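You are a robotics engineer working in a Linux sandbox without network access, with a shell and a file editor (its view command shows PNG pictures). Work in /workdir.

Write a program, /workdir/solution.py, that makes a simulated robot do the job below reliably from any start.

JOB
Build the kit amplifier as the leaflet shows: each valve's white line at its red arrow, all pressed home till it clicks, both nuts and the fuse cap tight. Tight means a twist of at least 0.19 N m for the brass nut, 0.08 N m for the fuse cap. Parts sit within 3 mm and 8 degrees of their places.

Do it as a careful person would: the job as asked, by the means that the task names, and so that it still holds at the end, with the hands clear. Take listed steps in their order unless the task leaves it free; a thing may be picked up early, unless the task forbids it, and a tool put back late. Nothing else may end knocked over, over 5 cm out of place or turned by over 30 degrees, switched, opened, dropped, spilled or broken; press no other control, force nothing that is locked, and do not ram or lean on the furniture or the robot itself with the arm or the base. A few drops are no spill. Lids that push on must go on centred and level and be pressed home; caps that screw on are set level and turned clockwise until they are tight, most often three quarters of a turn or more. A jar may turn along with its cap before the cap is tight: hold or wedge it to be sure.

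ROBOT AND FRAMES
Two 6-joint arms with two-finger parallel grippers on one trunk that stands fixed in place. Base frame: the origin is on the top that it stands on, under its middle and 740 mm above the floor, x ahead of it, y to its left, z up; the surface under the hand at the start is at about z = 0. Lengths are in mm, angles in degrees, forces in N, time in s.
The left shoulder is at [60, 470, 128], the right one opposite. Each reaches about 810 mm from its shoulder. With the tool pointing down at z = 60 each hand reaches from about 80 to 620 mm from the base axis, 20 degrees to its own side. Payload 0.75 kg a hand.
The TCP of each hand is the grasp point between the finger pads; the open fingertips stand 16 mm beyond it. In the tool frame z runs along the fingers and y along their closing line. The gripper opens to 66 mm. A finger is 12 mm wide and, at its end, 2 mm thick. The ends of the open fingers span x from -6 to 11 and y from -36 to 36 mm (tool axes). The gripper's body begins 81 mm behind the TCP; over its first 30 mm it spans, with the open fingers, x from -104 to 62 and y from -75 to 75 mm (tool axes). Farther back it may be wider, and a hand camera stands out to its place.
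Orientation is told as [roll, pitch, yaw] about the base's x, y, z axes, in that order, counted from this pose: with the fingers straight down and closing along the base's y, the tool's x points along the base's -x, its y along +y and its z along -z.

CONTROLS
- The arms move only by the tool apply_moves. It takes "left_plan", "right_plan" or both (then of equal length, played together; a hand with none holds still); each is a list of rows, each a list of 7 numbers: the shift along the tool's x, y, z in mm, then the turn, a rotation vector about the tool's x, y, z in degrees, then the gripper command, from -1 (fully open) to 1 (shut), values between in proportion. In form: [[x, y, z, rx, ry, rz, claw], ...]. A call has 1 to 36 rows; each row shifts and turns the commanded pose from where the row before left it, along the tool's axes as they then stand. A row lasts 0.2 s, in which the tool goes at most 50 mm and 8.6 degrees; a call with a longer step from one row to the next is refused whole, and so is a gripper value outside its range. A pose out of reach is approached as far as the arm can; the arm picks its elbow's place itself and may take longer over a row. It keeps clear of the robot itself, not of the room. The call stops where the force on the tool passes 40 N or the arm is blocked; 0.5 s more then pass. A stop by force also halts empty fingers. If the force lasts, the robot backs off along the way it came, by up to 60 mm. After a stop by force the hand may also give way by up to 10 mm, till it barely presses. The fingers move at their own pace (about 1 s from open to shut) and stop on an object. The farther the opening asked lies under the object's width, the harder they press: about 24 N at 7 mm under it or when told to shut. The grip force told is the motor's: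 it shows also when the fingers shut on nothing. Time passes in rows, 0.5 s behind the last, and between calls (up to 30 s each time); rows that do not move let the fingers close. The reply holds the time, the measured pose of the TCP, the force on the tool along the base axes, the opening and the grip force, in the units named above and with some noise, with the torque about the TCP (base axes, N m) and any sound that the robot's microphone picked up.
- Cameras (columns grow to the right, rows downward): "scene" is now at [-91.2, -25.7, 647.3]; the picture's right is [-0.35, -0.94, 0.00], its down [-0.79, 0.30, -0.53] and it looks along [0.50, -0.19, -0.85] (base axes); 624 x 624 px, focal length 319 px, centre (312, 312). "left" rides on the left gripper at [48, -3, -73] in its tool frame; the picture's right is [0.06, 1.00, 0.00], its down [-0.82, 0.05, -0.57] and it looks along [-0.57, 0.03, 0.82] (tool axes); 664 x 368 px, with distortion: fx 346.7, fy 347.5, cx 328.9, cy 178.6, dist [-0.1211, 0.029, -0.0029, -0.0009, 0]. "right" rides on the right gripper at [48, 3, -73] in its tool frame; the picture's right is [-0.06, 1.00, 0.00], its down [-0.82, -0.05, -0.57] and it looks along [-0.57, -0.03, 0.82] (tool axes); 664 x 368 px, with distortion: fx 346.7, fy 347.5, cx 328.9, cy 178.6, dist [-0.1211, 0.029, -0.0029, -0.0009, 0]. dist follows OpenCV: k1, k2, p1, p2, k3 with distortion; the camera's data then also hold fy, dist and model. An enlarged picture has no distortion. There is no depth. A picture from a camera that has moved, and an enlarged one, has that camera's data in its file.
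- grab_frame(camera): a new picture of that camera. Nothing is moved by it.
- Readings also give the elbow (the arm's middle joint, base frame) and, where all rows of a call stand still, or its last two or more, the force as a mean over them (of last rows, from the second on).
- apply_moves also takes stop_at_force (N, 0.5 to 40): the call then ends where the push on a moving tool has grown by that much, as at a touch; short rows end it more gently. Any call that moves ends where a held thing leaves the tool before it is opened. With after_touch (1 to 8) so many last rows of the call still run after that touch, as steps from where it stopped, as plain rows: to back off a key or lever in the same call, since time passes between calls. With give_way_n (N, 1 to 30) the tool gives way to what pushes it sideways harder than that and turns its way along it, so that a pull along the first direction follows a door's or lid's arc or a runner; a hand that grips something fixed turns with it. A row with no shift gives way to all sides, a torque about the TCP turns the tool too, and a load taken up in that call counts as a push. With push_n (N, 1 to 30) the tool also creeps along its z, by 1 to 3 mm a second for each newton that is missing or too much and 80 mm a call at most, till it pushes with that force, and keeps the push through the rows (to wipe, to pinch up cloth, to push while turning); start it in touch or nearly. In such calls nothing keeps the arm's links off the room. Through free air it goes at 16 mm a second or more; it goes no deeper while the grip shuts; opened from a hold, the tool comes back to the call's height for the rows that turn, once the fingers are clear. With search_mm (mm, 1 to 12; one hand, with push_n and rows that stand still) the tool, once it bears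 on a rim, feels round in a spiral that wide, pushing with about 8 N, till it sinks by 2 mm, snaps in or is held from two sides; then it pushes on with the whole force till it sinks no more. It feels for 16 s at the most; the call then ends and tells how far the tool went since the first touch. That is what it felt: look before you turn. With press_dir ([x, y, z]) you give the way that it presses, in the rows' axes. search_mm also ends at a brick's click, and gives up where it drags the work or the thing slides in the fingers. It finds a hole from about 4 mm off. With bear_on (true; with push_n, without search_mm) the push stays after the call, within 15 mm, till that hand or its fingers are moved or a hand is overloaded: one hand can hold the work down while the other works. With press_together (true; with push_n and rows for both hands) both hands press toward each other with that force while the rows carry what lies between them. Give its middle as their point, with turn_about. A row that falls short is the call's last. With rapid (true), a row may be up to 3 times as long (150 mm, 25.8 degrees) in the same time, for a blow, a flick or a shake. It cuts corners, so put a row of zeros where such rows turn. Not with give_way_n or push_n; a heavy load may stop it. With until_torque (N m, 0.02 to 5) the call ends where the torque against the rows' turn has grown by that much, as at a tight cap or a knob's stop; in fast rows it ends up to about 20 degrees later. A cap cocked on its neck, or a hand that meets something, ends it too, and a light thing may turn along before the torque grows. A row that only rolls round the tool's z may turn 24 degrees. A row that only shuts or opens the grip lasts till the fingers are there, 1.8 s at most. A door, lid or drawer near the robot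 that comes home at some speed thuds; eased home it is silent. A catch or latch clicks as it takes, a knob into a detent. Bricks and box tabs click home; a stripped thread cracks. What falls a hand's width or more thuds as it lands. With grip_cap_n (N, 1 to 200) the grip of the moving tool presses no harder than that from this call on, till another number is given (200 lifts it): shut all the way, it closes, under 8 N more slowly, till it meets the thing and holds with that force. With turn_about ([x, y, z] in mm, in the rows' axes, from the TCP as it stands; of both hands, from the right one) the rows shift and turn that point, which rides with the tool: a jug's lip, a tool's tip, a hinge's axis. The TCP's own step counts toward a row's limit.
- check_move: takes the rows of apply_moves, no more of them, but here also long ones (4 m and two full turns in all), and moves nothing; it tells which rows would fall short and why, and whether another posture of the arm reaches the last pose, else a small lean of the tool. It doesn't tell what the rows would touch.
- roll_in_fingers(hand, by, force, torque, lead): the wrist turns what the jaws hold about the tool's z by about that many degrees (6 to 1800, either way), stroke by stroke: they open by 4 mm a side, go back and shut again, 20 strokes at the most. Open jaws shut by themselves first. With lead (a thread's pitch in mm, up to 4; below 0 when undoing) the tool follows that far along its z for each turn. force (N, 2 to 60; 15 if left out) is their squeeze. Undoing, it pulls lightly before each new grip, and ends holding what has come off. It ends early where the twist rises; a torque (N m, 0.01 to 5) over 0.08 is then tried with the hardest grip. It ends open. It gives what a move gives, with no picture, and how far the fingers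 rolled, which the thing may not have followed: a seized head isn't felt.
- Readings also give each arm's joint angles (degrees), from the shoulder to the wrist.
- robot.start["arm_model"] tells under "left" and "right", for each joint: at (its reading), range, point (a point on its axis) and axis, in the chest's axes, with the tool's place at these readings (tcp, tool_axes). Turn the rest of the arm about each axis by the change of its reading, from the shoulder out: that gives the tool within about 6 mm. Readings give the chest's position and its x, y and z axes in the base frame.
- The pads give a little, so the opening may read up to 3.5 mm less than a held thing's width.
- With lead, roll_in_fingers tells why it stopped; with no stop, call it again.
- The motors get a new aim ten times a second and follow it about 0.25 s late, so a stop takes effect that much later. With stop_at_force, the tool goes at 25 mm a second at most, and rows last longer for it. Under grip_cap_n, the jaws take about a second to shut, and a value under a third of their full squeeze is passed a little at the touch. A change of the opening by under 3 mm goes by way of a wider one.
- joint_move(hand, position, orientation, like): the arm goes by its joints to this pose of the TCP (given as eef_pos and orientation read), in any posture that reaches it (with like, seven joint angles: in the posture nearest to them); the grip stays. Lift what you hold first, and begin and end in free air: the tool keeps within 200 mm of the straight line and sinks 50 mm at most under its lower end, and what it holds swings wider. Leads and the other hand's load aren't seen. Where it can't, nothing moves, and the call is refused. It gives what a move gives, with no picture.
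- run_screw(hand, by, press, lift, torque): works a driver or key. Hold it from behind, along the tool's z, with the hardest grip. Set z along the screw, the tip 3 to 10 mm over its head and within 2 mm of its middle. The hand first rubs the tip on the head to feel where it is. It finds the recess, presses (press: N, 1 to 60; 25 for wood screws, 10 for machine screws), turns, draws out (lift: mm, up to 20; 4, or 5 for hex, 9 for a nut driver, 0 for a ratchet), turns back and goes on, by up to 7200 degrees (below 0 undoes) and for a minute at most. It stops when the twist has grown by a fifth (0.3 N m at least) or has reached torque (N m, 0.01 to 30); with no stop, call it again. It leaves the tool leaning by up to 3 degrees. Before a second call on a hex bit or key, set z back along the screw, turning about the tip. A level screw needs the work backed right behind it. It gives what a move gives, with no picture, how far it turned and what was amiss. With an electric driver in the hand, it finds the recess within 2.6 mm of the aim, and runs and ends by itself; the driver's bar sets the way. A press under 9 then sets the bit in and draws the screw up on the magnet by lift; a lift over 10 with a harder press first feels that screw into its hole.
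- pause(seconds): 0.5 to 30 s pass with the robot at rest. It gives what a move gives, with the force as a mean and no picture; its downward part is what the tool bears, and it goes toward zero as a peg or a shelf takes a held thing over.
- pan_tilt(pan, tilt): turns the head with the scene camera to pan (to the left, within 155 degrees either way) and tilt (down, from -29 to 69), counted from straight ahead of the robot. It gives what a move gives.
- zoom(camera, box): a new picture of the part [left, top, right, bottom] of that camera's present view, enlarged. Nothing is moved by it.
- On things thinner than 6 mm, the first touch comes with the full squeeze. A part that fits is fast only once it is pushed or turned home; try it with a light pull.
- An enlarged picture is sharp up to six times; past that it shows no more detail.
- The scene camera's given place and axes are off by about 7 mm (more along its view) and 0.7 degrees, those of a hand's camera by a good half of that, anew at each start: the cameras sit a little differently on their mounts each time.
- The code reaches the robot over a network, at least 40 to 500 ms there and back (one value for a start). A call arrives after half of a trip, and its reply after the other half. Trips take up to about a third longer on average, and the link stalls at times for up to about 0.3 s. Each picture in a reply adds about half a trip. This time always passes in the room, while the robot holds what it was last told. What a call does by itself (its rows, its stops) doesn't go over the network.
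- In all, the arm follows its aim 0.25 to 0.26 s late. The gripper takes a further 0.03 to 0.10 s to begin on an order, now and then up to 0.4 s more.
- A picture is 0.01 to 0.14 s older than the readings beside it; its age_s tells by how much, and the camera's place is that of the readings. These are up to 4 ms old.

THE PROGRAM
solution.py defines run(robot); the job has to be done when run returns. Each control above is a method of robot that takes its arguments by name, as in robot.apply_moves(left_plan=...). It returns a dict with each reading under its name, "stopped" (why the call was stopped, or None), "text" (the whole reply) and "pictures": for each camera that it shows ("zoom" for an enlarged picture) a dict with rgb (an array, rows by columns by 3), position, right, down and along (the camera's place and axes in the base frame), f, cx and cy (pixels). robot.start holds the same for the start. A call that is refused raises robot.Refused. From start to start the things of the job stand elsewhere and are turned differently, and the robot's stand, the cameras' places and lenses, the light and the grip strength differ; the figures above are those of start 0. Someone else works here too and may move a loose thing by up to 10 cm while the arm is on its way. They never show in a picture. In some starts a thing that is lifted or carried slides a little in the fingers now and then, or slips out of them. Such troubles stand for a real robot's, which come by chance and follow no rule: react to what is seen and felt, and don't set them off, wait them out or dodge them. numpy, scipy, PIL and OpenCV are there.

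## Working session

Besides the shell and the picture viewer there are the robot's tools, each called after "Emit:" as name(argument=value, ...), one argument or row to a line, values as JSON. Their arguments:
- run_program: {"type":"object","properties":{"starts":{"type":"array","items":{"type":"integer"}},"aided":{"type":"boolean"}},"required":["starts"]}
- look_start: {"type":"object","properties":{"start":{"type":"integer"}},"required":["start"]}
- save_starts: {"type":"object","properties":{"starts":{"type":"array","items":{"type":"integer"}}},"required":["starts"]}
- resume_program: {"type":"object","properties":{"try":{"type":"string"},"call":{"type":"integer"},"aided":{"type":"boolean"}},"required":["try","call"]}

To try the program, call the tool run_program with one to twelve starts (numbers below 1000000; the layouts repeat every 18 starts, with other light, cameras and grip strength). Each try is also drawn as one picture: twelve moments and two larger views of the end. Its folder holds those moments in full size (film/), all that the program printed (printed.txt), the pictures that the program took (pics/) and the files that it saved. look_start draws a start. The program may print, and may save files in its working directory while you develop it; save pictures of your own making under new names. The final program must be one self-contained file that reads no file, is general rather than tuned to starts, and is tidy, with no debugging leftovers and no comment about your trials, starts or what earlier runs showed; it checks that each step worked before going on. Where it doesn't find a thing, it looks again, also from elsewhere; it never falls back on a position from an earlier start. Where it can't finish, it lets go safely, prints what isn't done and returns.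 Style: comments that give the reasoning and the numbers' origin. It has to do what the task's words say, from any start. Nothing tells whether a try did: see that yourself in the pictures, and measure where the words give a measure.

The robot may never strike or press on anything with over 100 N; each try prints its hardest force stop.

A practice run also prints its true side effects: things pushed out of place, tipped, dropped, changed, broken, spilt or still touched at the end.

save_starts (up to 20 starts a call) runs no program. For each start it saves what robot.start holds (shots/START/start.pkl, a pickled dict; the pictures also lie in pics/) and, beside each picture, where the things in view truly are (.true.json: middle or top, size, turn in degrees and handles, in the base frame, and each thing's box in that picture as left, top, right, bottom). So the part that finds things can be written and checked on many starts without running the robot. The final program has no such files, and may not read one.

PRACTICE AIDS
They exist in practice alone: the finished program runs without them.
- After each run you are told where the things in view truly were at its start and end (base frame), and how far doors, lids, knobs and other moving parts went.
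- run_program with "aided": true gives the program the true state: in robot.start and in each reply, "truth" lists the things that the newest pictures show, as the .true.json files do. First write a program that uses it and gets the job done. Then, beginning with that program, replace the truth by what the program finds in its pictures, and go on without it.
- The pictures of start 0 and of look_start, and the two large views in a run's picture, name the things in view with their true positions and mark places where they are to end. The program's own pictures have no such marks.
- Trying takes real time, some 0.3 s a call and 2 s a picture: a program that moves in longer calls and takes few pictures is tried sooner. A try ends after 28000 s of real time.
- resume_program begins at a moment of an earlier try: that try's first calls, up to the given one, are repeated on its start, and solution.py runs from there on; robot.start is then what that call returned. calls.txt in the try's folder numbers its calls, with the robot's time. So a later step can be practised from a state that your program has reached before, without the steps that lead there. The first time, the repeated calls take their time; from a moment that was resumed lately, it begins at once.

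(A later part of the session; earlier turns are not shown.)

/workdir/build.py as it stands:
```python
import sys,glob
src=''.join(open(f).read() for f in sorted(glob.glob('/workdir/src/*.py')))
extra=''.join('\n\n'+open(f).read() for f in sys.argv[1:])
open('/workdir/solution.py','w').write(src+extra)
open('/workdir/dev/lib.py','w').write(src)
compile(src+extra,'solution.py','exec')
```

Emit:
run_program(
  starts=[191,180,181,184,186,183],
  aided=true,
)

```text
start 191: the program ran to its end; ended at 326 s after 237 calls; force stops 0; side effects: none; picture: runs/032_start191/film.png
truly, at the start (base frame, mm): amplifier chassis middle [211.0, -126.0, 54.0], turned 86.0 degrees; output transformer middle [409.0, 32.0, 22.0], turned -64.0 degrees; output transformer middle [393.0, 124.0, 22.0], turned -128.0 degrees; fuse middle [310.0, -471.0, 20.0], turned -90.0 degrees; brass nut middle [70.0, 78.0, 7.0], turned 91.0 degrees; brass nut middle [118.0, 84.0, 7.0], turned 149.0 degrees; plug-in capacitor middle [113.0, 230.0, 29.0], turned 74.0 degrees; plug-in capacitor middle [334.0, 303.0, 29.0], turned 43.0 degrees; rectifier valve middle [395.0, -405.0, 57.0], turned -75.0 degrees; small valve middle [253.0, -333.0, 29.0], turned 67.0 degrees; small valve middle [349.0, -447.0, 10.0], turned -161.0 degrees; valve shield middle [366.0, -200.0, 24.0], turned -133.0 degrees; valve shield middle [432.0, -238.0, 24.0], turned -70.0 degrees; power valve middle [395.0, -339.0, 53.0], turned -65.0 degrees; power valve middle [565.0, -407.0, 48.0], turned -93.0 degrees; fuse cap middle [135.0, -575.0, 15.0], turned 28.0 degrees
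truly, at the end (base frame, mm): amplifier chassis middle [211.0, -126.0, 54.0], turned 86.0 degrees; output transformer middle [409.0, 32.0, 22.0], turned -64.0 degrees; output transformer middle [393.0, 124.0, 22.0], turned -128.0 degrees; brass nut middle [70.0, 78.0, 7.0], turned 91.0 degrees; brass nut middle [118.0, 84.0, 7.0], turned 149.0 degrees; plug-in capacitor middle [113.0, 230.0, 29.0], turned 74.0 degrees; plug-in capacitor middle [334.0, 303.0, 29.0], turned 43.0 degrees; rectifier valve middle [395.0, -405.0, 57.0], turned -75.0 degrees; small valve middle [253.0, -333.0, 29.0], turned 67.0 degrees; small valve middle [349.0, -447.0, 10.0], turned -161.0 degrees; valve shield middle [366.0, -200.0, 24.0], turned -133.0 degrees; valve shield middle [432.0, -238.0, 24.0], turned -70.0 degrees; power valve middle [395.0, -339.0, 53.0], turned -65.0 degrees; power valve middle [565.0, -407.0, 48.0], turned -93.0 degrees; fuse cap middle [287.0, -16.0, 75.0], turned 42.0 degrees; pointer knob middle [219.0, 186.0, 10.0], turned -153.0 degrees
fuse cap: the fuse cap is not where it was seen
fuse cap: the fuse cap is not where it was seen
real 421 cpu 29 sim 326 calls 237 began 13:48 rss 416

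start 180: the program ran to its end; ended at 539 s after 293 calls; force stops 0; side effects: none; picture: runs/032_start180/film.png
truly, at the start (base frame, mm): amplifier chassis middle [218.0, -177.0, 54.0], turned 2.0 degrees; output transformer middle [380.0, 12.0, 22.0], turned -87.0 degrees; output transformer middle [463.0, 98.0, 22.0], turned 137.0 degrees; fuse middle [310.0, -571.0, 20.0], turned -90.0 degrees; brass nut middle [249.0, -5.0, 7.0], turned 37.0 degrees; brass nut middle [121.0, 102.0, 7.0], turned 0.0 degrees; plug-in capacitor middle [493.0, 181.0, 29.0], turned -5.0 degrees; plug-in capacitor middle [156.0, -23.0, 29.0], turned -178.0 degrees; rectifier valve middle [435.0, -365.0, 51.0], turned 53.0 degrees; small valve middle [306.0, -335.0, 29.0], turned 123.0 degrees; small valve middle [358.0, -514.0, 19.0], turned -20.0 degrees; valve shield middle [363.0, -315.0, 24.0], turned 83.0 degrees; valve shield middle [176.0, -310.0, 24.0], turned 86.0 degrees; power valve middle [452.0, -422.0, 48.0], turned 0.0 degrees; power valve middle [518.0, -609.0, 48.0], turned 44.0 degrees; fuse cap middle [207.0, -534.0, 15.0], turned -130.0 degrees
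truly, at the end (base frame, mm): amplifier chassis middle [218.0, -177.0, 54.0], turned 2.0 degrees; output transformer middle [380.0, 12.0, 22.0], turned -87.0 degrees; output transformer middle [463.0, 98.0, 22.0], turned 137.0 degrees; brass nut middle [249.0, -5.0, 7.0], turned 37.0 degrees; brass nut middle [121.0, 102.0, 7.0], turned 0.0 degrees; plug-in capacitor middle [493.0, 181.0, 29.0], turned -5.0 degrees; plug-in capacitor middle [156.0, -23.0, 29.0], turned -178.0 degrees; rectifier valve middle [435.0, -365.0, 51.0], turned 53.0 degrees; small valve middle [306.0, -335.0, 29.0], turned 123.0 degrees; small valve middle [358.0, -514.0, 19.0], turned -20.0 degrees; valve shield middle [363.0, -315.0, 24.0], turned 83.0 degrees; valve shield middle [176.0, -310.0, 24.0], turned 86.0 degrees; power valve middle [452.0, -422.0, 48.0], turned 0.0 degrees; power valve middle [518.0, -609.0, 48.0], turned 44.0 degrees; fuse cap middle [335.0, -241.0, 75.0], turned -174.0 degrees; pointer knob middle [250.0, -242.0, 63.0], turned 2.0 degrees
pointer knob: the pointer knob is not where it was seen
pointer knob: no way is found to take it to its place
real 638 cpu 32 sim 538 calls 293 began 13:48 rss 414

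start 181: the program ran to its end; ended at 424 s after 241 calls; force stops 0; side effects: none; picture: runs/032_start181/film.png
truly, at the start (base frame, mm): amplifier chassis middle [215.0, -124.0, 54.0], turned -79.0 degrees; output transformer middle [374.0, 290.0, 22.0], turned 96.0 degrees; output transformer middle [444.0, 17.0, 22.0], turned -101.0 degrees; fuse middle [310.0, -471.0, 20.0], turned -90.0 degrees; brass nut middle [129.0, 82.0, 7.0], turned -86.0 degrees; brass nut middle [140.0, 129.0, 7.0], turned 63.0 degrees; plug-in capacitor middle [447.0, 134.0, 29.0], turned -46.0 degrees; plug-in capacitor middle [518.0, 143.0, 29.0], turned 120.0 degrees; rectifier valve middle [479.0, -404.0, 18.0], turned 107.0 degrees; small valve middle [279.0, -357.0, 29.0], turned -63.0 degrees; small valve middle [310.0, -405.0, 37.0], turned -60.0 degrees; valve shield middle [405.0, -135.0, 24.0], turned -105.0 degrees; valve shield middle [332.0, -569.0, 24.0], turned 45.0 degrees; power valve middle [388.0, -244.0, 48.0], turned -3.0 degrees; power valve middle [395.0, -471.0, 53.0], turned -125.0 degrees; fuse cap middle [201.0, -396.0, 15.0], turned -47.0 degrees
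truly, at the end (base frame, mm): amplifier chassis middle [215.0, -124.0, 54.0], turned -79.0 degrees; output transformer middle [374.0, 290.0, 22.0], turned 96.0 degrees; output transformer middle [444.0, 17.0, 22.0], turned -101.0 degrees; brass nut middle [129.0, 82.0, 7.0], turned -86.0 degrees; brass nut middle [140.0, 129.0, 7.0], turned 63.0 degrees; plug-in capacitor middle [447.0, 134.0, 29.0], turned -46.0 degrees; plug-in capacitor middle [518.0, 143.0, 29.0], turned 120.0 degrees; rectifier valve middle [479.0, -404.0, 18.0], turned 107.0 degrees; small valve middle [279.0, -357.0, 29.0], turned -63.0 degrees; small valve middle [310.0, -405.0, 37.0], turned -60.0 degrees; valve shield middle [405.0, -135.0, 24.0], turned -105.0 degrees; valve shield middle [332.0, -569.0, 24.0], turned 45.0 degrees; power valve middle [388.0, -244.0, 48.0], turned -3.0 degrees; power valve middle [395.0, -471.0, 53.0], turned -125.0 degrees; fuse cap middle [170.0, -250.0, 75.0], turned -31.0 degrees; pointer knob middle [156.0, -166.0, 63.0], turned -79.0 degrees
fuse cap: FALSE CONFIRM
real 504 cpu 30 sim 424 calls 241 began 13:47 rss 414

start 184: the program ran to its end; ended at 927 s after 501 calls; force stops 0; side effects: none; picture: runs/032_start184/film.png
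truly, at the start (base frame, mm): amplifier chassis middle [267.0, -21.0, 54.0], turned -87.0 degrees; output transformer middle [150.0, 235.0, 22.0], turned 34.0 degrees; output transformer middle [273.0, 344.0, 22.0], turned -172.0 degrees; fuse middle [260.0, -371.0, 20.0], turned -90.0 degrees; brass nut middle [119.0, 55.0, 7.0], turned 57.0 degrees; brass nut middle [182.0, 322.0, 7.0], turned 150.0 degrees; plug-in capacitor middle [93.0, -94.0, 29.0], turned -128.0 degrees; plug-in capacitor middle [321.0, 193.0, 29.0], turned -64.0 degrees; rectifier valve middle [440.0, -292.0, 18.0], turned 91.0 degrees; small valve middle [260.0, -239.0, 37.0], turned -110.0 degrees; small valve middle [260.0, -305.0, 37.0], turned -60.0 degrees; valve shield middle [408.0, 9.0, 24.0], turned 56.0 degrees; valve shield middle [228.0, -448.0, 24.0], turned -38.0 degrees; power valve middle [345.0, -239.0, 53.0], turned -65.0 degrees; power valve middle [185.0, -347.0, 48.0], turned 69.0 degrees; fuse cap middle [-9.0, -243.0, 15.0], turned -33.0 degrees
truly, at the end (base frame, mm): amplifier chassis middle [267.0, -21.0, 54.0], turned -87.0 degrees; output transformer middle [332.0, -130.0, 72.0], turned -152.0 degrees; output transformer middle [319.0, 95.0, 72.0], turned 94.0 degrees; brass nut middle [331.0, -131.0, 100.0], turned 159.0 degrees; brass nut middle [319.0, 95.0, 100.0], turned 50.0 degrees; plug-in capacitor middle [93.0, -94.0, 29.0], turned -128.0 degrees; plug-in capacitor middle [321.0, 193.0, 29.0], turned -64.0 degrees; rectifier valve middle [440.0, -292.0, 18.0], turned 91.0 degrees; small valve middle [260.0, -239.0, 37.0], turned -110.0 degrees; small valve middle [260.0, -305.0, 37.0], turned -60.0 degrees; valve shield middle [408.0, 9.0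, 24.0], turned 56.0 degrees; valve shield middle [228.0, -448.0, 24.0], turned -38.0 degrees; power valve middle [345.0, -239.0, 53.0], turned -65.0 degrees; power valve middle [185.0, -347.0, 48.0], turned 69.0 degrees; fuse cap middle [-9.0, -243.0, 15.0], turned -33.0 degrees; pointer knob middle [335.0, 277.0, 10.0], turned 149.0 degrees
real 1106 cpu 27 sim 926 calls 501 began 13:47 rss 303

start 186: the program ran to its end; ended at 675 s after 465 calls; force stops 0; side effects: none; picture: runs/032_start186/film.png
truly, at the start (base frame, mm): amplifier chassis middle [250.0, -67.0, 54.0], turned -88.0 degrees; output transformer middle [424.0, 224.0, 22.0], turned 126.0 degrees; output transformer middle [330.0, 169.0, 22.0], turned -29.0 degrees; brass nut middle [169.0, 138.0, 7.0], turned 31.0 degrees; brass nut middle [169.0, 232.0, 7.0], turned 28.0 degrees; plug-in capacitor middle [399.0, 94.0, 29.0], turned -31.0 degrees; plug-in capacitor middle [89.0, 130.0, 29.0], turned 55.0 degrees; rectifier valve middle [498.0, -351.0, 51.0], turned 13.0 degrees; small valve middle [260.0, -289.0, 37.0], turned -110.0 degrees; small valve middle [308.0, -379.0, 19.0], turned -120.0 degrees; valve shield middle [146.0, -369.0, 24.0], turned -102.0 degrees; valve shield middle [4.0, -130.0, 24.0], turned -120.0 degrees; power valve middle [412.0, -335.0, 48.0], turned 58.0 degrees; power valve middle [296.0, -501.0, 48.0], turned -153.0 degrees; fuse cap middle [209.0, -486.0, 15.0], turned -76.0 degrees; pointer knob middle [89.0, 326.0, 10.0], turned 43.0 degrees
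truly, at the end (base frame, mm): amplifier chassis middle [250.0, -67.0, 54.0], turned -88.0 degrees; output transformer middle [304.0, 48.0, 72.0], turned 116.0 degrees; output transformer middle [313.0, -177.0, 72.0], turned -12.0 degrees; fuse middle [260.0, -421.0, 20.0], turned -90.0 degrees; brass nut middle [313.0, -178.0, 100.0], turned -74.0 degrees; brass nut middle [304.0, 48.0, 100.0], turned 35.0 degrees; plug-in capacitor middle [399.0, 94.0, 29.0], turned -31.0 degrees; plug-in capacitor middle [89.0, 130.0, 29.0], turned 55.0 degrees; rectifier valve middle [498.0, -351.0, 51.0], turned 13.0 degrees; small valve middle [260.0, -289.0, 37.0], turned -110.0 degrees; small valve middle [308.0, -379.0, 19.0], turned -120.0 degrees; valve shield middle [146.0, -369.0, 24.0], turned -102.0 degrees; valve shield middle [4.0, -130.0, 24.0], turned -120.0 degrees; power valve middle [412.0, -335.0, 48.0], turned 58.0 degrees; power valve middle [296.0, -501.0, 48.0], turned -153.0 degrees; fuse cap middle [209.0, -486.0, 15.0], turned -76.0 degrees
brass nut: FALSE CONFIRM
real 896 cpu 31 sim 675 calls 465 began 13:47 rss 414

start 183: the program ran to its end; ended at 343 s after 215 calls; force stops 0; side effects: none; picture: runs/032_start183/film.png
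truly, at the start (base frame, mm): amplifier chassis middle [310.0, -20.0, 54.0], turned -90.0 degrees; output transformer middle [509.0, 338.0, 22.0], turned -163.0 degrees; output transformer middle [63.0, 165.0, 22.0], turned -34.0 degrees; fuse middle [310.0, -371.0, 20.0], turned -90.0 degrees; brass nut middle [113.0, 34.0, 7.0], turned -71.0 degrees; brass nut middle [173.0, 163.0, 7.0], turned -39.0 degrees; plug-in capacitor middle [159.0, 212.0, 29.0], turned 13.0 degrees; plug-in capacitor middle [102.0, 255.0, 29.0], turned 73.0 degrees; rectifier valve middle [447.0, -355.0, 51.0], turned 40.0 degrees; small valve middle [356.0, -199.0, 10.0], turned 78.0 degrees; small valve middle [310.0, -305.0, 37.0], turned -60.0 degrees; valve shield middle [237.0, -240.0, 24.0], turned -137.0 degrees; valve shield middle [395.0, -465.0, 24.0], turned -176.0 degrees; power valve middle [560.0, -259.0, 48.0], turned -20.0 degrees; power valve middle [476.0, -469.0, 48.0], turned 108.0 degrees; fuse cap middle [151.0, -246.0, 15.0], turned -22.0 degrees
truly, at the end (base frame, mm): amplifier chassis middle [310.0, -20.0, 54.0], turned -90.0 degrees; output transformer middle [509.0, 338.0, 22.0], turned -163.0 degrees; output transformer middle [63.0, 165.0, 22.0], turned -34.0 degrees; brass nut middle [113.0, 34.0, 7.0], turned -71.0 degrees; brass nut middle [173.0, 163.0, 7.0], turned -39.0 degrees; plug-in capacitor middle [159.0, 212.0, 29.0], turned 13.0 degrees; plug-in capacitor middle [102.0, 255.0, 29.0], turned 73.0 degrees; rectifier valve middle [447.0, -355.0, 51.0], turned 40.0 degrees; small valve middle [356.0, -199.0, 10.0], turned 78.0 degrees; small valve middle [310.0, -305.0, 37.0], turned -60.0 degrees; valve shield middle [237.0, -240.0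, 24.0], turned -137.0 degrees; valve shield middle [395.0, -465.0, 24.0], turned -176.0 degrees; power valve middle [560.0, -259.0, 48.0], turned -20.0 degrees; power valve middle [476.0, -469.0, 48.0], turned 108.0 degrees; fuse cap middle [242.0, -135.0, 75.0], turned -120.0 degrees; pointer knob middle [244.0, 10.0, 63.0], turned -90.0 degrees
real 420 cpu 20 sim 342 calls 215 began 13:47 rss 305
```

```bash
cd /workdir; for r in 191 180 184; do grep -A14 "FALSE HEIGHT" runs/032_start$r/log.txt | sed -E 's/ +/ /g' | cut -c1-150 | awk '{print} /inserted/{exit}'; done; sed -n '/PICK pointer/,$p' runs/032_start180/log.txt | grep -v "chassis" | sed -E 's/ +/ /g' | cut -c1-170
```

```text
 166.5 #104 FALSE HEIGHT
 173.1 #108 dip(4) -5.5 miss [0.3 0.5] [ 0.3 -0.3 10.5 -0.2 -0.3 -0. ] F [0.6, 1.7, 0.2] [0.02, -0.13, 0.01] w 20.6 
 180.9 #113 dip(5) -3.0 miss [-0.1 0.4] [-0.2 -0.8 -5. -0.4 -0. 0.1] F [-0.1, -0.5, -1.6] [-0.02, 0.03, 0.02] w 20.6 
 182.3 #114 lower -2 [-0.7 0.8 -0. 0.3 0.3 0.1] F [1.0, 2.3, -0.7] [0.03, -0.05, -0.04] w 20.6 
 184.2 #115 press 6 [-2.2 4.1 -4.3 1.5 1. 0.1] F [0.17, 1.16, 4.15] [-0.18, 0.1, -0.05] w 20.6 unsynced
 186.0 #116 press 6 [-2.2 4.2 -4.3 1.5 1. 0.1] F [-0.69, 0.03, 8.25] [-0.13, 0.07, -0.01] w 20.6 unsynced
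 186.0 #116 inserted True [] tool lean 26
 156.5 #76 FALSE HEIGHT
 165.8 #81 dip(5) -4.3 miss [-0.2 0.4] [-0.7 -0.7 11.7 -0.8 0.1 0.5] F [1.5, 2.2, 0.0] [-0.1, -0.02, -0.05] w 21.0 
 170.1 #83 dip(2) -4.7 miss [0.4 0.2] [ 0.1 -0.6 -6.7 -0.7 0.3 0.1] F [-0.6, 0.2, -1.7] [0.19, -0.09, -0.04] w 21.0 
 171.9 #84 lower -2 [ 0.4 -0.1 -3. 0.1 0. 0.1] F [3.0, 2.4, -0.6] [0.03, -0.08, -0.02] w 21.0 
 173.9 #85 press 6 [ 0.2 0.3 -7. 0.6 -0.1 0. ] F [-0.89, -1.42, 7.53] [-0.26, 0.16, 0.0] w 21.0 unsynced
 176.0 #86 press 6 [ 0.2 0.3 -6.9 0.6 -0.1 0. ] F [-2.81, -2.86, 7.84] [-0.16, 0.08, 0.0] w 21.0 unsynced
 193.0 #87 [apply_moves] the right tool went since the first touch: [-0.9, 0.4, -1.2]
 193.0 #87 press 8 {'search_mm': 5} [-0.6 0.3 -8.1 0.7 -0.4 0.2] F [0.67, -3.61, 10.04] [-0.3, 0.09, -0.02] w 20.3 unsynced
 194.1 #88 sync [-0.5 0.2 -8. 0.7 -0.4 0.2] F [-1.1, 0.2, 0.2] [-0.04, -0.07, -0.07] w 20.3 
 195.9 #89 undip 8.1 [ 0.6 1.9 -0.3 2. -0.9 0.1] F [0.3, 0.1, -0.3] [-0.02, 0.09, 0.03] w 20.3 
 195.9 #89 inserted False [] tool lean 3
 250.9 #120 FALSE HEIGHT
 263.8 #127 dip(7) -5.6 miss [-0.1 -1.1] [ 0.2 -0.8 -4.4 -0.4 0.7 -0.4] F [-2.8, 2.6, -3.9] [-0.12, -0.05, 0.05] w 23.0 
 265.5 #128 lower -2 [-0.5 0.6 -0.6 -0.1 -0.2 -0. ] F [-0.2, -0.5, -1.3] [-0.11, 0.01, -0.04] w 23.0 
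 267.6 #129 press 6 [ 0.7 0.7 -3.2 0.4 -0.6 -0.1] F [1.5, -1.83, 4.28] [0.08, 0.16, -0.01] w 23.0 unsynced
 269.6 #130 press 6 [ 0.7 -0. -7.7 0.4 -0.7 -0.1] F [0.19, 0.22, 8.11] [0.09, 0.18, -0.05] w 23.0 unsynced
 271.7 #131 press 6 [ 0.7 -0. -7.7 0.5 -0.8 -0.1] F [-0.17, 1.06, 8.59] [0.2, 0.26, -0.05] w 23.0 unsynced
 288.8 #132 [apply_moves] the left tool went since the first touch: [0.2, 0.4, -2.3]
 288.8 #132 press 8 {'search_mm': 5} [ 0.6 -0. -10.1 0. -1.5 -1.5] F [-0.97, -1.08, 10.38] [0.08, 0.29, -0.07] w 23.0 unsynced
 289.9 #133 sync [ 0.5 -0. -10. 0.1 -1.4 -1.5] F [-1.5, 3.5, -5.7] [-0.12, 0.01, 0.13] w 23.0 
 291.8 #134 undip 11.3 [-0.1 0.5 1. 0.9 -2.1 -1.7] F [-0.4, 0.0, -1.7] [0.06, 0.11, -0.05] w 23.0 
 291.8 #134 inserted False [] tool lean 2
 319.1 #179 PICK pointer knob left at [213.4 128.4 9.4] lean 0 tilt 0 open 45.0 score 0.91
 327.7 #182 look locate 0.79 moved(tool) [-0.7 0.1 -0. ] turn 0.0 w 45.0 no truth
 327.7 #182 PICK pointer knob left at [214.1 128.5 9.4] lean 0 tilt 0 open 45.0 score 0.91
 330.3 #184 look locate 0.78 moved(tool) [ 0.1 -0.2 -0. ] turn 0.0 w 45.0 no truth
 339.9 #190 SET DOWN [105. 25. 0.]
 344.2 #192 look check_hold 0.63 moved(tool) [0.6 0.1 0. ] turn 0.8 w 26.9 no truth
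 344.2 #192 hold [ 0.4 0.1 0. -0.2 0.8 0.1] no truth
 348.6 #194 dip(2) 0.5 miss [0.4 0.1] F [-1.0, 1.7, 0.1] [-0.08, -0.05, 0.08] w 26.9 
 351.8 #196 PICK pointer knob right at [105.1 25. 9.3] lean 0 tilt 0 open 45.0 score 0.91
 364.1 #199 look locate 0.75 moved(tool) [-1. 0.9 -0. ] turn 0.0 w 45.7 no truth
 375.4 #206 MOUNT pointer knob [-30. -66.]
 379.9 #208 look check_hold 0.51 moved(tool) [-0.6 -0. -0.3] turn 0.4 w 27.0 no truth
 379.9 #208 hold [-0.5 0.1 -0.3 0.4 -0.1 0.3] no truth
 387.7 #213 dip(4) -1.8 miss [ 0.6 -0.1] [ 0.2 -1. 9.5 -0.2 0.4 0.7] F [-1.9, -3.8, -1.0] [0.06, -0.07, -0.04] w 27.0 
 389.5 #214 nudge 2.7 [ 0. -1. 8.4 -0.5 0.5 0.6] F [0.2, -3.4, 0.4] [0.1, -0.02, 0.04] w 27.0 
 392.0 #215 lower -2 [ 1.2 2.8 -0.5 0.7 -0.3 0.3] F [-0.1, 1.2, -2.4] [0.15, -0.12, 0.1] w 26.9 
 393.9 #216 [apply_moves] heard: snap
 393.9 #216 press 11 [ 1.4 3.6 -6.6 1.1 -0.5 0.3] F [-0.96, -2.74, 10.3] [-0.03, -0.06, 0.02] w 26.9 unsynced
 393.9 #216 inserted True ['snap'] tool lean 1
 398.2 #221 look confirm 0.74 moved(tool) [-0.4 0. -0.3] turn 1.9 w 45.7 no truth
 398.2 #221 mounted no truth likeness 0.72
 398.2 #221 PICK pointer knob left at [417.4 210.1 9.4] lean 0 tilt 0 open 45.0 score 0.82
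 407.8 #224 look locate 0.01 moved(tool) [-13.3 -10.1 0.1] turn 0.0 w 45.0 true-mine [66.2 59.7 0.6] yaw -15 tilt 0 z [0.0, 19.0]
 407.8 #225 TROUBLE the pointer knob is not where it was seen ['locate', 'pick', 'deliver', 'advance', 'noisy']
 407.8 #225 RECOVER
 407.8 #225 SURVEY
 413.9 #236 missing [] racks 3 leaflets 2 fallen ['small valve', 'pointer knob'] min score 0.45
 413.9 #236 TROUBLE no way is found to take it to its place ['deliver', 'advance', 'noisy', 'build', 'run']
 413.9 #236 RECOVER
 413.9 #236 SURVEY
 413.9 #246 missing [] racks 3 leaflets 2 fallen ['small valve'] min score 0.45
 413.9 #246 PICK pointer knob left at [494.7 257.4 9.4] lean 0 tilt 0 open 45.0 score 0.75
 434.4 #248 look locate 0.74 moved(tool) [3.1 1.8 0. ] turn 0.0 w 45.0 true-mine [-1.3 -2.5 0.7] yaw -15 tilt 0 z [0.0, 19.0]
 434.4 #248 PICK pointer knob left at [497. 260.1 9.3] lean 0 tilt 12 open 45.0 score 0.75
 442.9 #250 look locate 0.70 moved(tool) [-0.3 0.6 0.1] turn 0.0 w 45.0 true-mine [-0.8 -3. 0.8] yaw -0 tilt 0 z [0.0, 19.0]
 451.5 #255 SET DOWN [105. 25. 0.]
 464.1 #258 look check_hold 0.60 moved(tool) [-0.2 0.1 0. ] turn 0.2 w 27.0 true-mine [ 0.8 -0. -0.6] yaw -1 tilt 1 z [15.0, 35.0]
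 464.1 #258 hold [-0.2 0.1 0. 0. 0.2 0.1] true-mine [ 0.8 -0. -0.6] yaw -0 tilt 1 z [15.0, 35.0]
 468.8 #260 dip(2) 0.7 miss [-1.5 0.9] F [-0.2, 0.3, 3.9] [0.08, -0.03, -0.02] w 27.0 
 472.0 #262 PICK pointer knob right at [103.2 25.3 9.3] lean 0 tilt 0 open 45.0 score 0.75
 488.0 #266 look locate 0.72 moved(tool) [-2.1 1. -0. ] turn 0.0 w 45.7 true-mine [ 0.5 -1.7 0.7] yaw 0 tilt 0 z [0.0, 19.0]
 500.2 #274 MOUNT pointer knob [ 30. -66.]
 505.1 #276 look check_hold 0.57 moved(tool) [-0.1 -0. -0.2] turn 0.4 w 26.9 true-mine [-1.5 -0.2 3.5] yaw -0 tilt 0 z [76.0, 95.0]
 505.1 #276 hold [-0. -0. -0.2 -0. -0.4 0.8] true-mine [-1.5 -0.2 3.5] yaw 0 tilt 0 z [76.0, 95.0]
 513.0 #281 dip(4) -2.5 miss [-0. 0.3] [-0.8 -0.4 8.8 -0.4 0.3 -0.3] F [1.5, 4.0, -0.5] [-0.07, 0.09, -0.07] w 26.9 
 514.8 #282 nudge 2.0 [-1.2 -1. 8.7 -0.8 0.6 -0.3] F [-1.9, -1.7, 1.3] [0.11, -0.08, -0.04] w 26.9 
 517.2 #283 lower -2 [-0.1 0.2 3. 0.2 -0.2 -0.2] F [-3.3, -4.0, 7.7] [-0.09, 0.07, 0.03] w 26.9 
 519.2 #284 press 11 [ 2.5 0.6 0.7 0.3 -0.7 -0.2] F [-1.01, -2.91, 9.84] [-0.11, 0.11, -0.02] w 26.9 unsynced
 521.2 #285 press 11 [ 2.9 0.9 -1. 0.5 -0.8 -0.2] F [-0.02, -2.96, 11.48] [-0.17, 0.12, 0.0] w 26.9 unsynced
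 529.7 #286 [apply_moves] the right tool went since the first touch: [0.1, -0.3, -6.2] | heard: snap | stopped in row 2 (right hand): it sank and bears again, or is held 
 529.7 #286 press 8 {'search_mm': 5} [ 3.1 0.3 -7.3 0.5 -1. -0.6] F [1.8, -2.77, 9.49] [0.14, -0.06, 0.04] w 26.9 unsynced
 529.7 #286 inserted True ['snap', 'snap'] tool lean 1
 534.0 #291 look confirm 0.76 moved(tool) [-0.4 0. -0.2] turn 2.0 w 44.9 true-mine [-0.7 -0.2 0.5] yaw 0 tilt 0 z [53.0, 72.0]
 534.0 #291 mounted true-mine [-0.3 -0.1 0.7] yaw 0 tilt 0 z [53.0, 72.0] likeness 0.76
 538.5 #293 END fuse no truth
 538.5 #293 END fuse cap true-mine [-0.3 -0.1 0. ] yaw -176 tilt 0 z [60.0, 90.0]
 538.5 #293 END pointer knob true-mine [59.7 2.2 0.6] yaw 0 tilt 0 z [53.0, 72.0]
 538.5 #293 END pointer knob true-mine [-0.3 -0.1 0.7] yaw 0 tilt 0 z [53.0, 72.0]
```

```bash
cd /workdir; python3 build.py dev/hooks.py
```

```text
(no output)
```

Emit:
run_program(
  starts=[1008,1009,1012,1014,1015,1017,1018,1019],
  aided=true,
)

```text
start 1008: the program ran to its end; ended at 1897 s after 1187 calls; force stops 0; side effects: none; picture: runs/033_start1008/film.png
truly, at the start (base frame, mm): amplifier chassis middle [218.0, -177.0, 54.0], turned 2.0 degrees; output transformer middle [380.0, 12.0, 22.0], turned -87.0 degrees; output transformer middle [463.0, 97.0, 22.0], turned 137.0 degrees; fuse middle [310.0, -571.0, 20.0], turned -90.0 degrees; brass nut middle [249.0, -5.0, 7.0], turned 37.0 degrees; brass nut middle [121.0, 102.0, 7.0], turned 0.0 degrees; plug-in capacitor middle [493.0, 181.0, 29.0], turned -6.0 degrees; plug-in capacitor middle [156.0, -23.0, 29.0], turned -178.0 degrees; rectifier valve middle [435.0, -365.0, 51.0], turned 53.0 degrees; small valve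 middle [306.0, -335.0, 29.0], turned 123.0 degrees; small valve middle [358.0, -515.0, 19.0], turned -20.0 degrees; valve shield middle [363.0, -315.0, 24.0], turned 83.0 degrees; valve shield middle [176.0, -310.0, 24.0], turned 86.0 degrees; power valve middle [451.0, -423.0, 48.0], turned 0.0 degrees; power valve middle [517.0, -609.0, 48.0], turned 44.0 degrees; fuse cap middle [207.0, -534.0, 15.0], turned -130.0 degrees
truly, at the end (base frame, mm): amplifier chassis middle [218.0, -177.0, 54.0], turned 2.0 degrees; output transformer middle [329.0, -115.0, 72.0], turned 56.0 degrees; output transformer middle [103.0, -124.0, 72.0], turned 108.0 degrees; fuse middle [335.0, -241.0, 70.0], turned 173.0 degrees; brass nut middle [329.0, -115.0, 100.0], turned 152.0 degrees; brass nut middle [103.0, -123.0, 100.0], turned -103.0 degrees; plug-in capacitor middle [162.0, -117.0, 80.0], turned -113.0 degrees; plug-in capacitor middle [269.0, -113.0, 80.0], turned 24.0 degrees; rectifier valve middle [216.0, -121.0, 102.0], turned 2.0 degrees; small valve middle [183.0, -186.0, 80.0], turned 1.0 degrees; small valve middle [253.0, -184.0, 80.0], turned 3.0 degrees; valve shield middle [183.0, -186.0, 74.0], turned -174.0 degrees; valve shield middle [253.0, -184.0, 74.0], turned -52.0 degrees; power valve middle [118.0, -192.0, 99.0], turned 2.0 degrees; power valve middle [318.0, -186.0, 99.0], turned 1.0 degrees; fuse cap middle [335.0, -241.0, 75.0], turned 53.0 degrees
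capacitor: the capacitor stands askew
pointer knob: the pointer knob is not where it was seen
real 2404 cpu 56 sim 1897 calls 1187 began 14:07 rss 449

start 1009: the program ran to its end; ended at 1798 s after 1023 calls; force stops 0; side effects: none; picture: runs/033_start1009/film.png
truly, at the start (base frame, mm): amplifier chassis middle [215.0, -124.0, 54.0], turned -79.0 degrees; output transformer middle [374.0, 290.0, 22.0], turned 96.0 degrees; output transformer middle [444.0, 17.0, 22.0], turned -101.0 degrees; fuse middle [310.0, -471.0, 20.0], turned -90.0 degrees; brass nut middle [129.0, 82.0, 7.0], turned -86.0 degrees; brass nut middle [140.0, 129.0, 7.0], turned 63.0 degrees; plug-in capacitor middle [447.0, 134.0, 29.0], turned -46.0 degrees; plug-in capacitor middle [518.0, 143.0, 29.0], turned 120.0 degrees; rectifier valve middle [479.0, -404.0, 18.0], turned 107.0 degrees; small valve middle [279.0, -357.0, 29.0], turned -63.0 degrees; small valve middle [310.0, -405.0, 37.0], turned -60.0 degrees; valve shield middle [405.0, -135.0, 24.0], turned -105.0 degrees; valve shield middle [332.0, -569.0, 24.0], turned 45.0 degrees; power valve middle [388.0, -244.0, 48.0], turned -3.0 degrees; power valve middle [395.0, -471.0, 53.0], turned -125.0 degrees; fuse cap middle [201.0, -396.0, 15.0], turned -47.0 degrees
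truly, at the end (base frame, mm): amplifier chassis middle [215.0, -124.0, 54.0], turned -79.0 degrees; output transformer middle [251.0, -2.0, 72.0], turned 17.0 degrees; output transformer middle [294.0, -223.0, 72.0], turned 22.0 degrees; fuse middle [170.0, -249.0, 70.0], turned -99.0 degrees; brass nut middle [293.0, -224.0, 100.0], turned 13.0 degrees; brass nut middle [251.0, -2.0, 100.0], turned 101.0 degrees; plug-in capacitor middle [286.0, -164.0, 80.0], turned 6.0 degrees; plug-in capacitor middle [266.0, -61.0, 80.0], turned 76.0 degrees; rectifier valve middle [270.0, -113.0, 102.0], turned -79.0 degrees; small valve middle [201.0, -91.0, 80.0], turned -79.0 degrees; small valve middle [214.0, -160.0, 80.0], turned -79.0 degrees; valve shield middle [201.0, -91.0, 74.0], turned 53.0 degrees; valve shield middle [214.0, -160.0, 74.0], turned 65.0 degrees; power valve middle [185.0, -28.0, 99.0], turned -79.0 degrees; power valve middle [222.0, -224.0, 99.0], turned -80.0 degrees; fuse cap middle [170.0, -250.0, 75.0], turned -20.0 degrees
real 2234 cpu 46 sim 1797 calls 1023 began 14:07 rss 308

start 1012: the program ran to its end; ended at 1572 s after 979 calls; force stops 0; side effects: none; picture: runs/033_start1012/film.png
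truly, at the start (base frame, mm): amplifier chassis middle [267.0, -21.0, 54.0], turned -87.0 degrees; output transformer middle [150.0, 235.0, 22.0], turned 34.0 degrees; output transformer middle [273.0, 344.0, 22.0], turned -172.0 degrees; brass nut middle [119.0, 55.0, 7.0], turned 57.0 degrees; brass nut middle [182.0, 322.0, 7.0], turned 150.0 degrees; plug-in capacitor middle [93.0, -94.0, 29.0], turned -128.0 degrees; plug-in capacitor middle [321.0, 193.0, 29.0], turned -64.0 degrees; rectifier valve middle [440.0, -292.0, 18.0], turned 91.0 degrees; small valve middle [260.0, -239.0, 37.0], turned -110.0 degrees; small valve middle [260.0, -305.0, 37.0], turned -60.0 degrees; valve shield middle [408.0, 9.0, 24.0], turned 56.0 degrees; valve shield middle [228.0, -448.0, 24.0], turned -38.0 degrees; power valve middle [345.0, -239.0, 53.0], turned -65.0 degrees; power valve middle [185.0, -347.0, 48.0], turned 69.0 degrees; fuse cap middle [-9.0, -243.0, 15.0], turned -33.0 degrees; pointer knob middle [335.0, 277.0, 10.0], turned 149.0 degrees
truly, at the end (base frame, mm): amplifier chassis middle [267.0, -21.0, 54.0], turned -87.0 degrees; output transformer middle [331.0, -130.0, 72.0], turned -86.0 degrees; output transformer middle [319.0, 94.0, 72.0], turned 102.0 degrees; brass nut middle [331.0, -131.0, 100.0], turned 158.0 degrees; brass nut middle [319.0, 95.0, 100.0], turned 20.0 degrees; plug-in capacitor middle [332.0, -71.0, 80.0], turned -156.0 degrees; plug-in capacitor middle [326.0, 35.0, 80.0], turned 159.0 degrees; rectifier valve middle [323.0, -18.0, 102.0], turned -87.0 degrees; small valve middle [261.0, -56.0, 80.0], turned -85.0 degrees; small valve middle [257.0, 13.0, 80.0], turned -86.0 degrees; valve shield middle [257.0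, 13.0, 74.0], turned 102.0 degrees; valve shield middle [261.0, -56.0, 74.0], turned -84.0 degrees; power valve middle [260.0, -122.0, 99.0], turned -86.0 degrees; power valve middle [249.0, 78.0, 99.0], turned -87.0 degrees; fuse cap middle [205.0, -140.0, 75.0], turned -159.0 degrees; pointer knob middle [199.0, 5.0, 63.0], turned -87.0 degrees
real 1964 cpu 42 sim 1572 calls 979 began 14:07 rss 305

start 1014: the program ran to its end; ended at 1479 s after 1010 calls; force stops 0; side effects: none; picture: runs/033_start1014/film.png
truly, at the start (base frame, mm): amplifier chassis middle [250.0, -67.0, 54.0], turned -88.0 degrees; output transformer middle [424.0, 224.0, 22.0], turned 126.0 degrees; output transformer middle [330.0, 169.0, 22.0], turned -29.0 degrees; brass nut middle [169.0, 138.0, 7.0], turned 31.0 degrees; brass nut middle [169.0, 232.0, 7.0], turned 28.0 degrees; plug-in capacitor middle [399.0, 94.0, 29.0], turned -31.0 degrees; plug-in capacitor middle [89.0, 130.0, 29.0], turned 55.0 degrees; rectifier valve middle [498.0, -351.0, 51.0], turned 13.0 degrees; small valve middle [260.0, -289.0, 37.0], turned -110.0 degrees; small valve middle [308.0, -379.0, 19.0], turned -120.0 degrees; valve shield middle [146.0, -369.0, 24.0], turned -102.0 degrees; valve shield middle [4.0, -130.0, 24.0], turned -120.0 degrees; power valve middle [412.0, -335.0, 48.0], turned 58.0 degrees; power valve middle [296.0, -501.0, 48.0], turned -153.0 degrees; fuse cap middle [209.0, -486.0, 15.0], turned -76.0 degrees; pointer knob middle [89.0, 326.0, 10.0], turned 43.0 degrees
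truly, at the end (base frame, mm): amplifier chassis middle [250.0, -67.0, 54.0], turned -88.0 degrees; output transformer middle [313.0, -177.0, 72.0], turned 131.0 degrees; output transformer middle [304.0, 48.0, 72.0], turned -7.0 degrees; brass nut middle [313.0, -178.0, 100.0], turned -75.0 degrees; brass nut middle [304.0, 48.0, 100.0], turned 59.0 degrees; plug-in capacitor middle [311.0, -11.0, 80.0], turned 101.0 degrees; plug-in capacitor middle [314.0, -118.0, 80.0], turned 97.0 degrees; rectifier valve middle [306.0, -65.0, 102.0], turned -88.0 degrees; small valve middle [241.0, -32.0, 80.0], turned -87.0 degrees; small valve middle [244.0, -102.0, 80.0], turned -88.0 degrees; valve shield middle [244.0, -102.0, 74.0], turned -40.0 degrees; valve shield middle [241.0, -32.0, 74.0], turned 162.0 degrees; power valve middle [234.0, 32.0, 99.0], turned -87.0 degrees; power valve middle [242.0, -168.0, 99.0], turned -88.0 degrees; fuse cap middle [187.0, -185.0, 75.0], turned -19.0 degrees; pointer knob middle [186.0, -100.0, 63.0], turned -87.0 degrees
capacitor: the capacitor stands askew
real 1999 cpu 48 sim 1479 calls 1010 began 14:07 rss 416

start 1015: the program ran to its end; ended at 1908 s after 1243 calls; force stops 0; side effects: none; picture: runs/033_start1015/film.png
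truly, at the start (base frame, mm): amplifier chassis middle [303.0, -8.0, 54.0], turned -90.0 degrees; output transformer middle [93.0, 88.0, 22.0], turned 91.0 degrees; output transformer middle [512.0, 348.0, 22.0], turned -40.0 degrees; fuse middle [310.0, -371.0, 20.0], turned -90.0 degrees; brass nut middle [54.0, 147.0, 7.0], turned -82.0 degrees; brass nut middle [205.0, 210.0, 7.0], turned 98.0 degrees; plug-in capacitor middle [117.0, 9.0, 29.0], turned -94.0 degrees; plug-in capacitor middle [227.0, 386.0, 29.0], turned 114.0 degrees; rectifier valve middle [525.0, -282.0, 51.0], turned -23.0 degrees; small valve middle [285.0, -205.0, 29.0], turned 179.0 degrees; small valve middle [357.0, -267.0, 19.0], turned -4.0 degrees; valve shield middle [206.0, -451.0, 24.0], turned 43.0 degrees; valve shield middle [449.0, -127.0, 24.0], turned 16.0 degrees; power valve middle [455.0, -229.0, 48.0], turned 177.0 degrees; power valve middle [395.0, -371.0, 53.0], turned -125.0 degrees; fuse cap middle [217.0, -332.0, 15.0], turned -54.0 degrees
truly, at the end (base frame, mm): amplifier chassis middle [303.0, -8.0, 54.0], turned -90.0 degrees; output transformer middle [362.0, -121.0, 72.0], turned 91.0 degrees; output transformer middle [362.0, 104.0, 72.0], turned -119.0 degrees; brass nut middle [361.0, -121.0, 100.0], turned -108.0 degrees; brass nut middle [362.0, 105.0, 100.0], turned -47.0 degrees; plug-in capacitor middle [366.0, -61.0, 80.0], turned -44.0 degrees; plug-in capacitor middle [366.0, 45.0, 80.0], turned -26.0 degrees; rectifier valve middle [359.0, -8.0, 102.0], turned -89.0 degrees; small valve middle [295.0, -43.0, 80.0], turned -90.0 degrees; small valve middle [296.0, 27.0, 80.0], turned -90.0 degrees; valve shield middle [296.0, 27.0, 74.0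], turned -91.0 degrees; valve shield middle [295.0, -43.0, 74.0], turned -33.0 degrees; power valve middle [292.0, 92.0, 99.0], turned -90.0 degrees; power valve middle [291.0, -108.0, 99.0], turned -90.0 degrees; fuse cap middle [235.0, -123.0, 75.0], turned -115.0 degrees; pointer knob middle [237.0, -38.0, 63.0], turned -90.0 degrees
transformer: the transformer is not where it was seen
brass nut: stopped in row 7 (left hand): the held thing left the tool; the commanded pose is now the measured one
real 2349 cpu 52 sim 1908 calls 1243 began 14:07 rss 426

start 1017: the program ran to its end; ended at 1817 s after 996 calls; force stops 0; side effects: none; picture: runs/033_start1017/film.png
truly, at the start (base frame, mm): amplifier chassis middle [310.0, -70.0, 54.0], turned -90.0 degrees; output transformer middle [37.0, 200.0, 22.0], turned -52.0 degrees; output transformer middle [170.0, -100.0, 22.0], turned -1.0 degrees; brass nut middle [81.0, -3.0, 7.0], turned -164.0 degrees; brass nut middle [374.0, 163.0, 7.0], turned 66.0 degrees; plug-in capacitor middle [460.0, 50.0, 29.0], turned -106.0 degrees; plug-in capacitor middle [457.0, -164.0, 29.0], turned -48.0 degrees; rectifier valve middle [528.0, -367.0, 51.0], turned 146.0 degrees; small valve middle [310.0, -289.0, 37.0], turned -110.0 degrees; small valve middle [310.0, -355.0, 37.0], turned -60.0 degrees; valve shield middle [455.0, -286.0, 24.0], turned 53.0 degrees; valve shield middle [422.0, -504.0, 24.0], turned 82.0 degrees; power valve middle [357.0, -277.0, 48.0], turned 129.0 degrees; power valve middle [473.0, -471.0, 48.0], turned -9.0 degrees; fuse cap middle [197.0, -424.0, 15.0], turned 117.0 degrees; pointer knob middle [471.0, 198.0, 10.0], turned -99.0 degrees
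truly, at the end (base frame, mm): amplifier chassis middle [310.0, -70.0, 54.0], turned -90.0 degrees; output transformer middle [369.0, 43.0, 72.0], turned 149.0 degrees; output transformer middle [369.0, -182.0, 72.0], turned 116.0 degrees; brass nut middle [368.0, -183.0, 100.0], turned -70.0 degrees; brass nut middle [368.0, 43.0, 100.0], turned 130.0 degrees; plug-in capacitor middle [373.0, -16.0, 80.0], turned -70.0 degrees; plug-in capacitor middle [372.0, -123.0, 80.0], turned -39.0 degrees; rectifier valve middle [366.0, -70.0, 102.0], turned -90.0 degrees; small valve middle [302.0, -105.0, 80.0], turned -90.0 degrees; small valve middle [302.0, -35.0, 80.0], turned -90.0 degrees; valve shield middle [302.0, -35.0, 74.0], turned -69.0 degrees; valve shield middle [302.0, -105.0, 74.0], turned 92.0 degrees; power valve middle [298.0, 30.0, 99.0], turned -90.0 degrees; power valve middle [298.0, -170.0, 99.0], turned -90.0 degrees; fuse cap middle [242.0, -185.0, 75.0], turned 123.0 degrees; pointer knob middle [244.0, -40.0, 63.0], turned -90.0 degrees
transformer: the transformer is not where it was seen
capacitor: the capacitor stands askew
real 2226 cpu 41 sim 1816 calls 996 began 14:07 rss 428

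start 1018: the program ran to its end; ended at 2049 s after 1139 calls; force stops 0; side effects: none; picture: runs/033_start1018/film.png
truly, at the start (base frame, mm): amplifier chassis middle [285.0, -74.0, 54.0], turned -99.0 degrees; output transformer middle [370.0, 245.0, 22.0], turned 110.0 degrees; output transformer middle [298.0, 392.0, 22.0], turned 79.0 degrees; brass nut middle [113.0, 119.0, 7.0], turned -152.0 degrees; brass nut middle [4.0, 167.0, 7.0], turned 58.0 degrees; plug-in capacitor middle [203.0, 267.0, 29.0], turned -124.0 degrees; plug-in capacitor middle [509.0, 138.0, 29.0], turned 14.0 degrees; rectifier valve middle [345.0, -355.0, 57.0], turned -75.0 degrees; small valve middle [260.0, -289.0, 37.0], turned -110.0 degrees; small valve middle [105.0, -238.0, 29.0], turned -79.0 degrees; valve shield middle [89.0, -360.0, 24.0], turned -140.0 degrees; valve shield middle [298.0, -480.0, 24.0], turned -113.0 degrees; power valve middle [410.0, -309.0, 48.0], turned -6.0 degrees; power valve middle [457.0, -437.0, 48.0], turned 33.0 degrees; fuse cap middle [178.0, -389.0, 15.0], turned 78.0 degrees; pointer knob middle [395.0, 162.0, 10.0], turned 22.0 degrees
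truly, at the end (base frame, mm): amplifier chassis middle [285.0, -73.0, 54.0], turned -99.0 degrees; output transformer middle [326.0, -193.0, 72.0], turned 122.0 degrees; output transformer middle [359.0, 29.0, 72.0], turned -165.0 degrees; brass nut middle [325.0, -194.0, 100.0], turned -128.0 degrees; brass nut middle [359.0, 30.0, 100.0], turned -104.0 degrees; plug-in capacitor middle [338.0, -135.0, 80.0], turned -21.0 degrees; plug-in capacitor middle [355.0, -31.0, 81.0], turned -24.0 degrees; rectifier valve middle [340.0, -82.0, 102.0], turned -98.0 degrees; small valve middle [282.0, -37.0, 80.0], turned -101.0 degrees; small valve middle [272.0, -107.0, 80.0], turned -100.0 degrees; valve shield middle [282.0, -37.0, 74.0], turned 131.0 degrees; valve shield middle [272.0, -107.0, 74.0], turned 60.0 degrees; power valve middle [258.0, -170.0, 99.0], turned -99.0 degrees; power valve middle [288.0, 27.0, 99.0], turned -99.0 degrees; fuse cap middle [200.0, -177.0, 75.0], turned 61.0 degrees; pointer knob middle [215.0, -93.0, 63.0], turned -99.0 degrees
real 2427 cpu 39 sim 2048 calls 1139 began 14:07 rss 305

start 1019: the program ran to its end; ended at 1912 s after 1212 calls; force stops 0; side effects: none; picture: runs/033_start1019/film.png
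truly, at the start (base frame, mm): amplifier chassis middle [211.0, -126.0, 54.0], turned 86.0 degrees; output transformer middle [409.0, 32.0, 22.0], turned -64.0 degrees; output transformer middle [393.0, 124.0, 22.0], turned -128.0 degrees; fuse middle [310.0, -471.0, 20.0], turned -90.0 degrees; brass nut middle [70.0, 78.0, 7.0], turned 91.0 degrees; brass nut middle [118.0, 84.0, 7.0], turned 149.0 degrees; plug-in capacitor middle [113.0, 230.0, 29.0], turned 74.0 degrees; plug-in capacitor middle [334.0, 303.0, 29.0], turned 43.0 degrees; rectifier valve middle [395.0, -405.0, 57.0], turned -75.0 degrees; small valve middle [253.0, -333.0, 29.0], turned 67.0 degrees; small valve middle [349.0, -447.0, 10.0], turned -161.0 degrees; valve shield middle [366.0, -200.0, 24.0], turned -133.0 degrees; valve shield middle [432.0, -238.0, 24.0], turned -70.0 degrees; power valve middle [395.0, -339.0, 53.0], turned -65.0 degrees; power valve middle [565.0, -407.0, 48.0], turned -93.0 degrees; fuse cap middle [135.0, -575.0, 15.0], turned 28.0 degrees
truly, at the end (base frame, mm): amplifier chassis middle [211.0, -126.0, 54.0], turned 86.0 degrees; output transformer middle [145.0, -234.0, 72.0], turned -57.0 degrees; output transformer middle [162.0, -9.0, 72.0], turned 122.0 degrees; fuse middle [288.0, -16.0, 70.0], turned 46.0 degrees; brass nut middle [145.0, -234.0, 100.0], turned 129.0 degrees; brass nut middle [162.0, -9.0, 100.0], turned 102.0 degrees; plug-in capacitor middle [145.0, -174.0, 80.0], turned 88.0 degrees; plug-in capacitor middle [152.0, -68.0, 80.0], turned -114.0 degrees; rectifier valve middle [155.0, -122.0, 102.0], turned 86.0 degrees; small valve middle [222.0, -92.0, 80.0], turned 83.0 degrees; small valve middle [216.0, -161.0, 80.0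], turned 85.0 degrees; valve shield middle [222.0, -92.0, 74.0], turned 53.0 degrees; valve shield middle [216.0, -161.0, 74.0], turned -74.0 degrees; power valve middle [216.0, -227.0, 99.0], turned 86.0 degrees; power valve middle [230.0, -27.0, 99.0], turned 86.0 degrees; fuse cap middle [287.0, -16.0, 75.0], turned -151.0 degrees
capacitor: the capacitor stands askew
fuse cap: the fuse cap is not where it was seen
fuse cap: the fuse cap is not where it was seen
real 2329 cpu 65 sim 1912 calls 1212 began 14:07 rss 450
```

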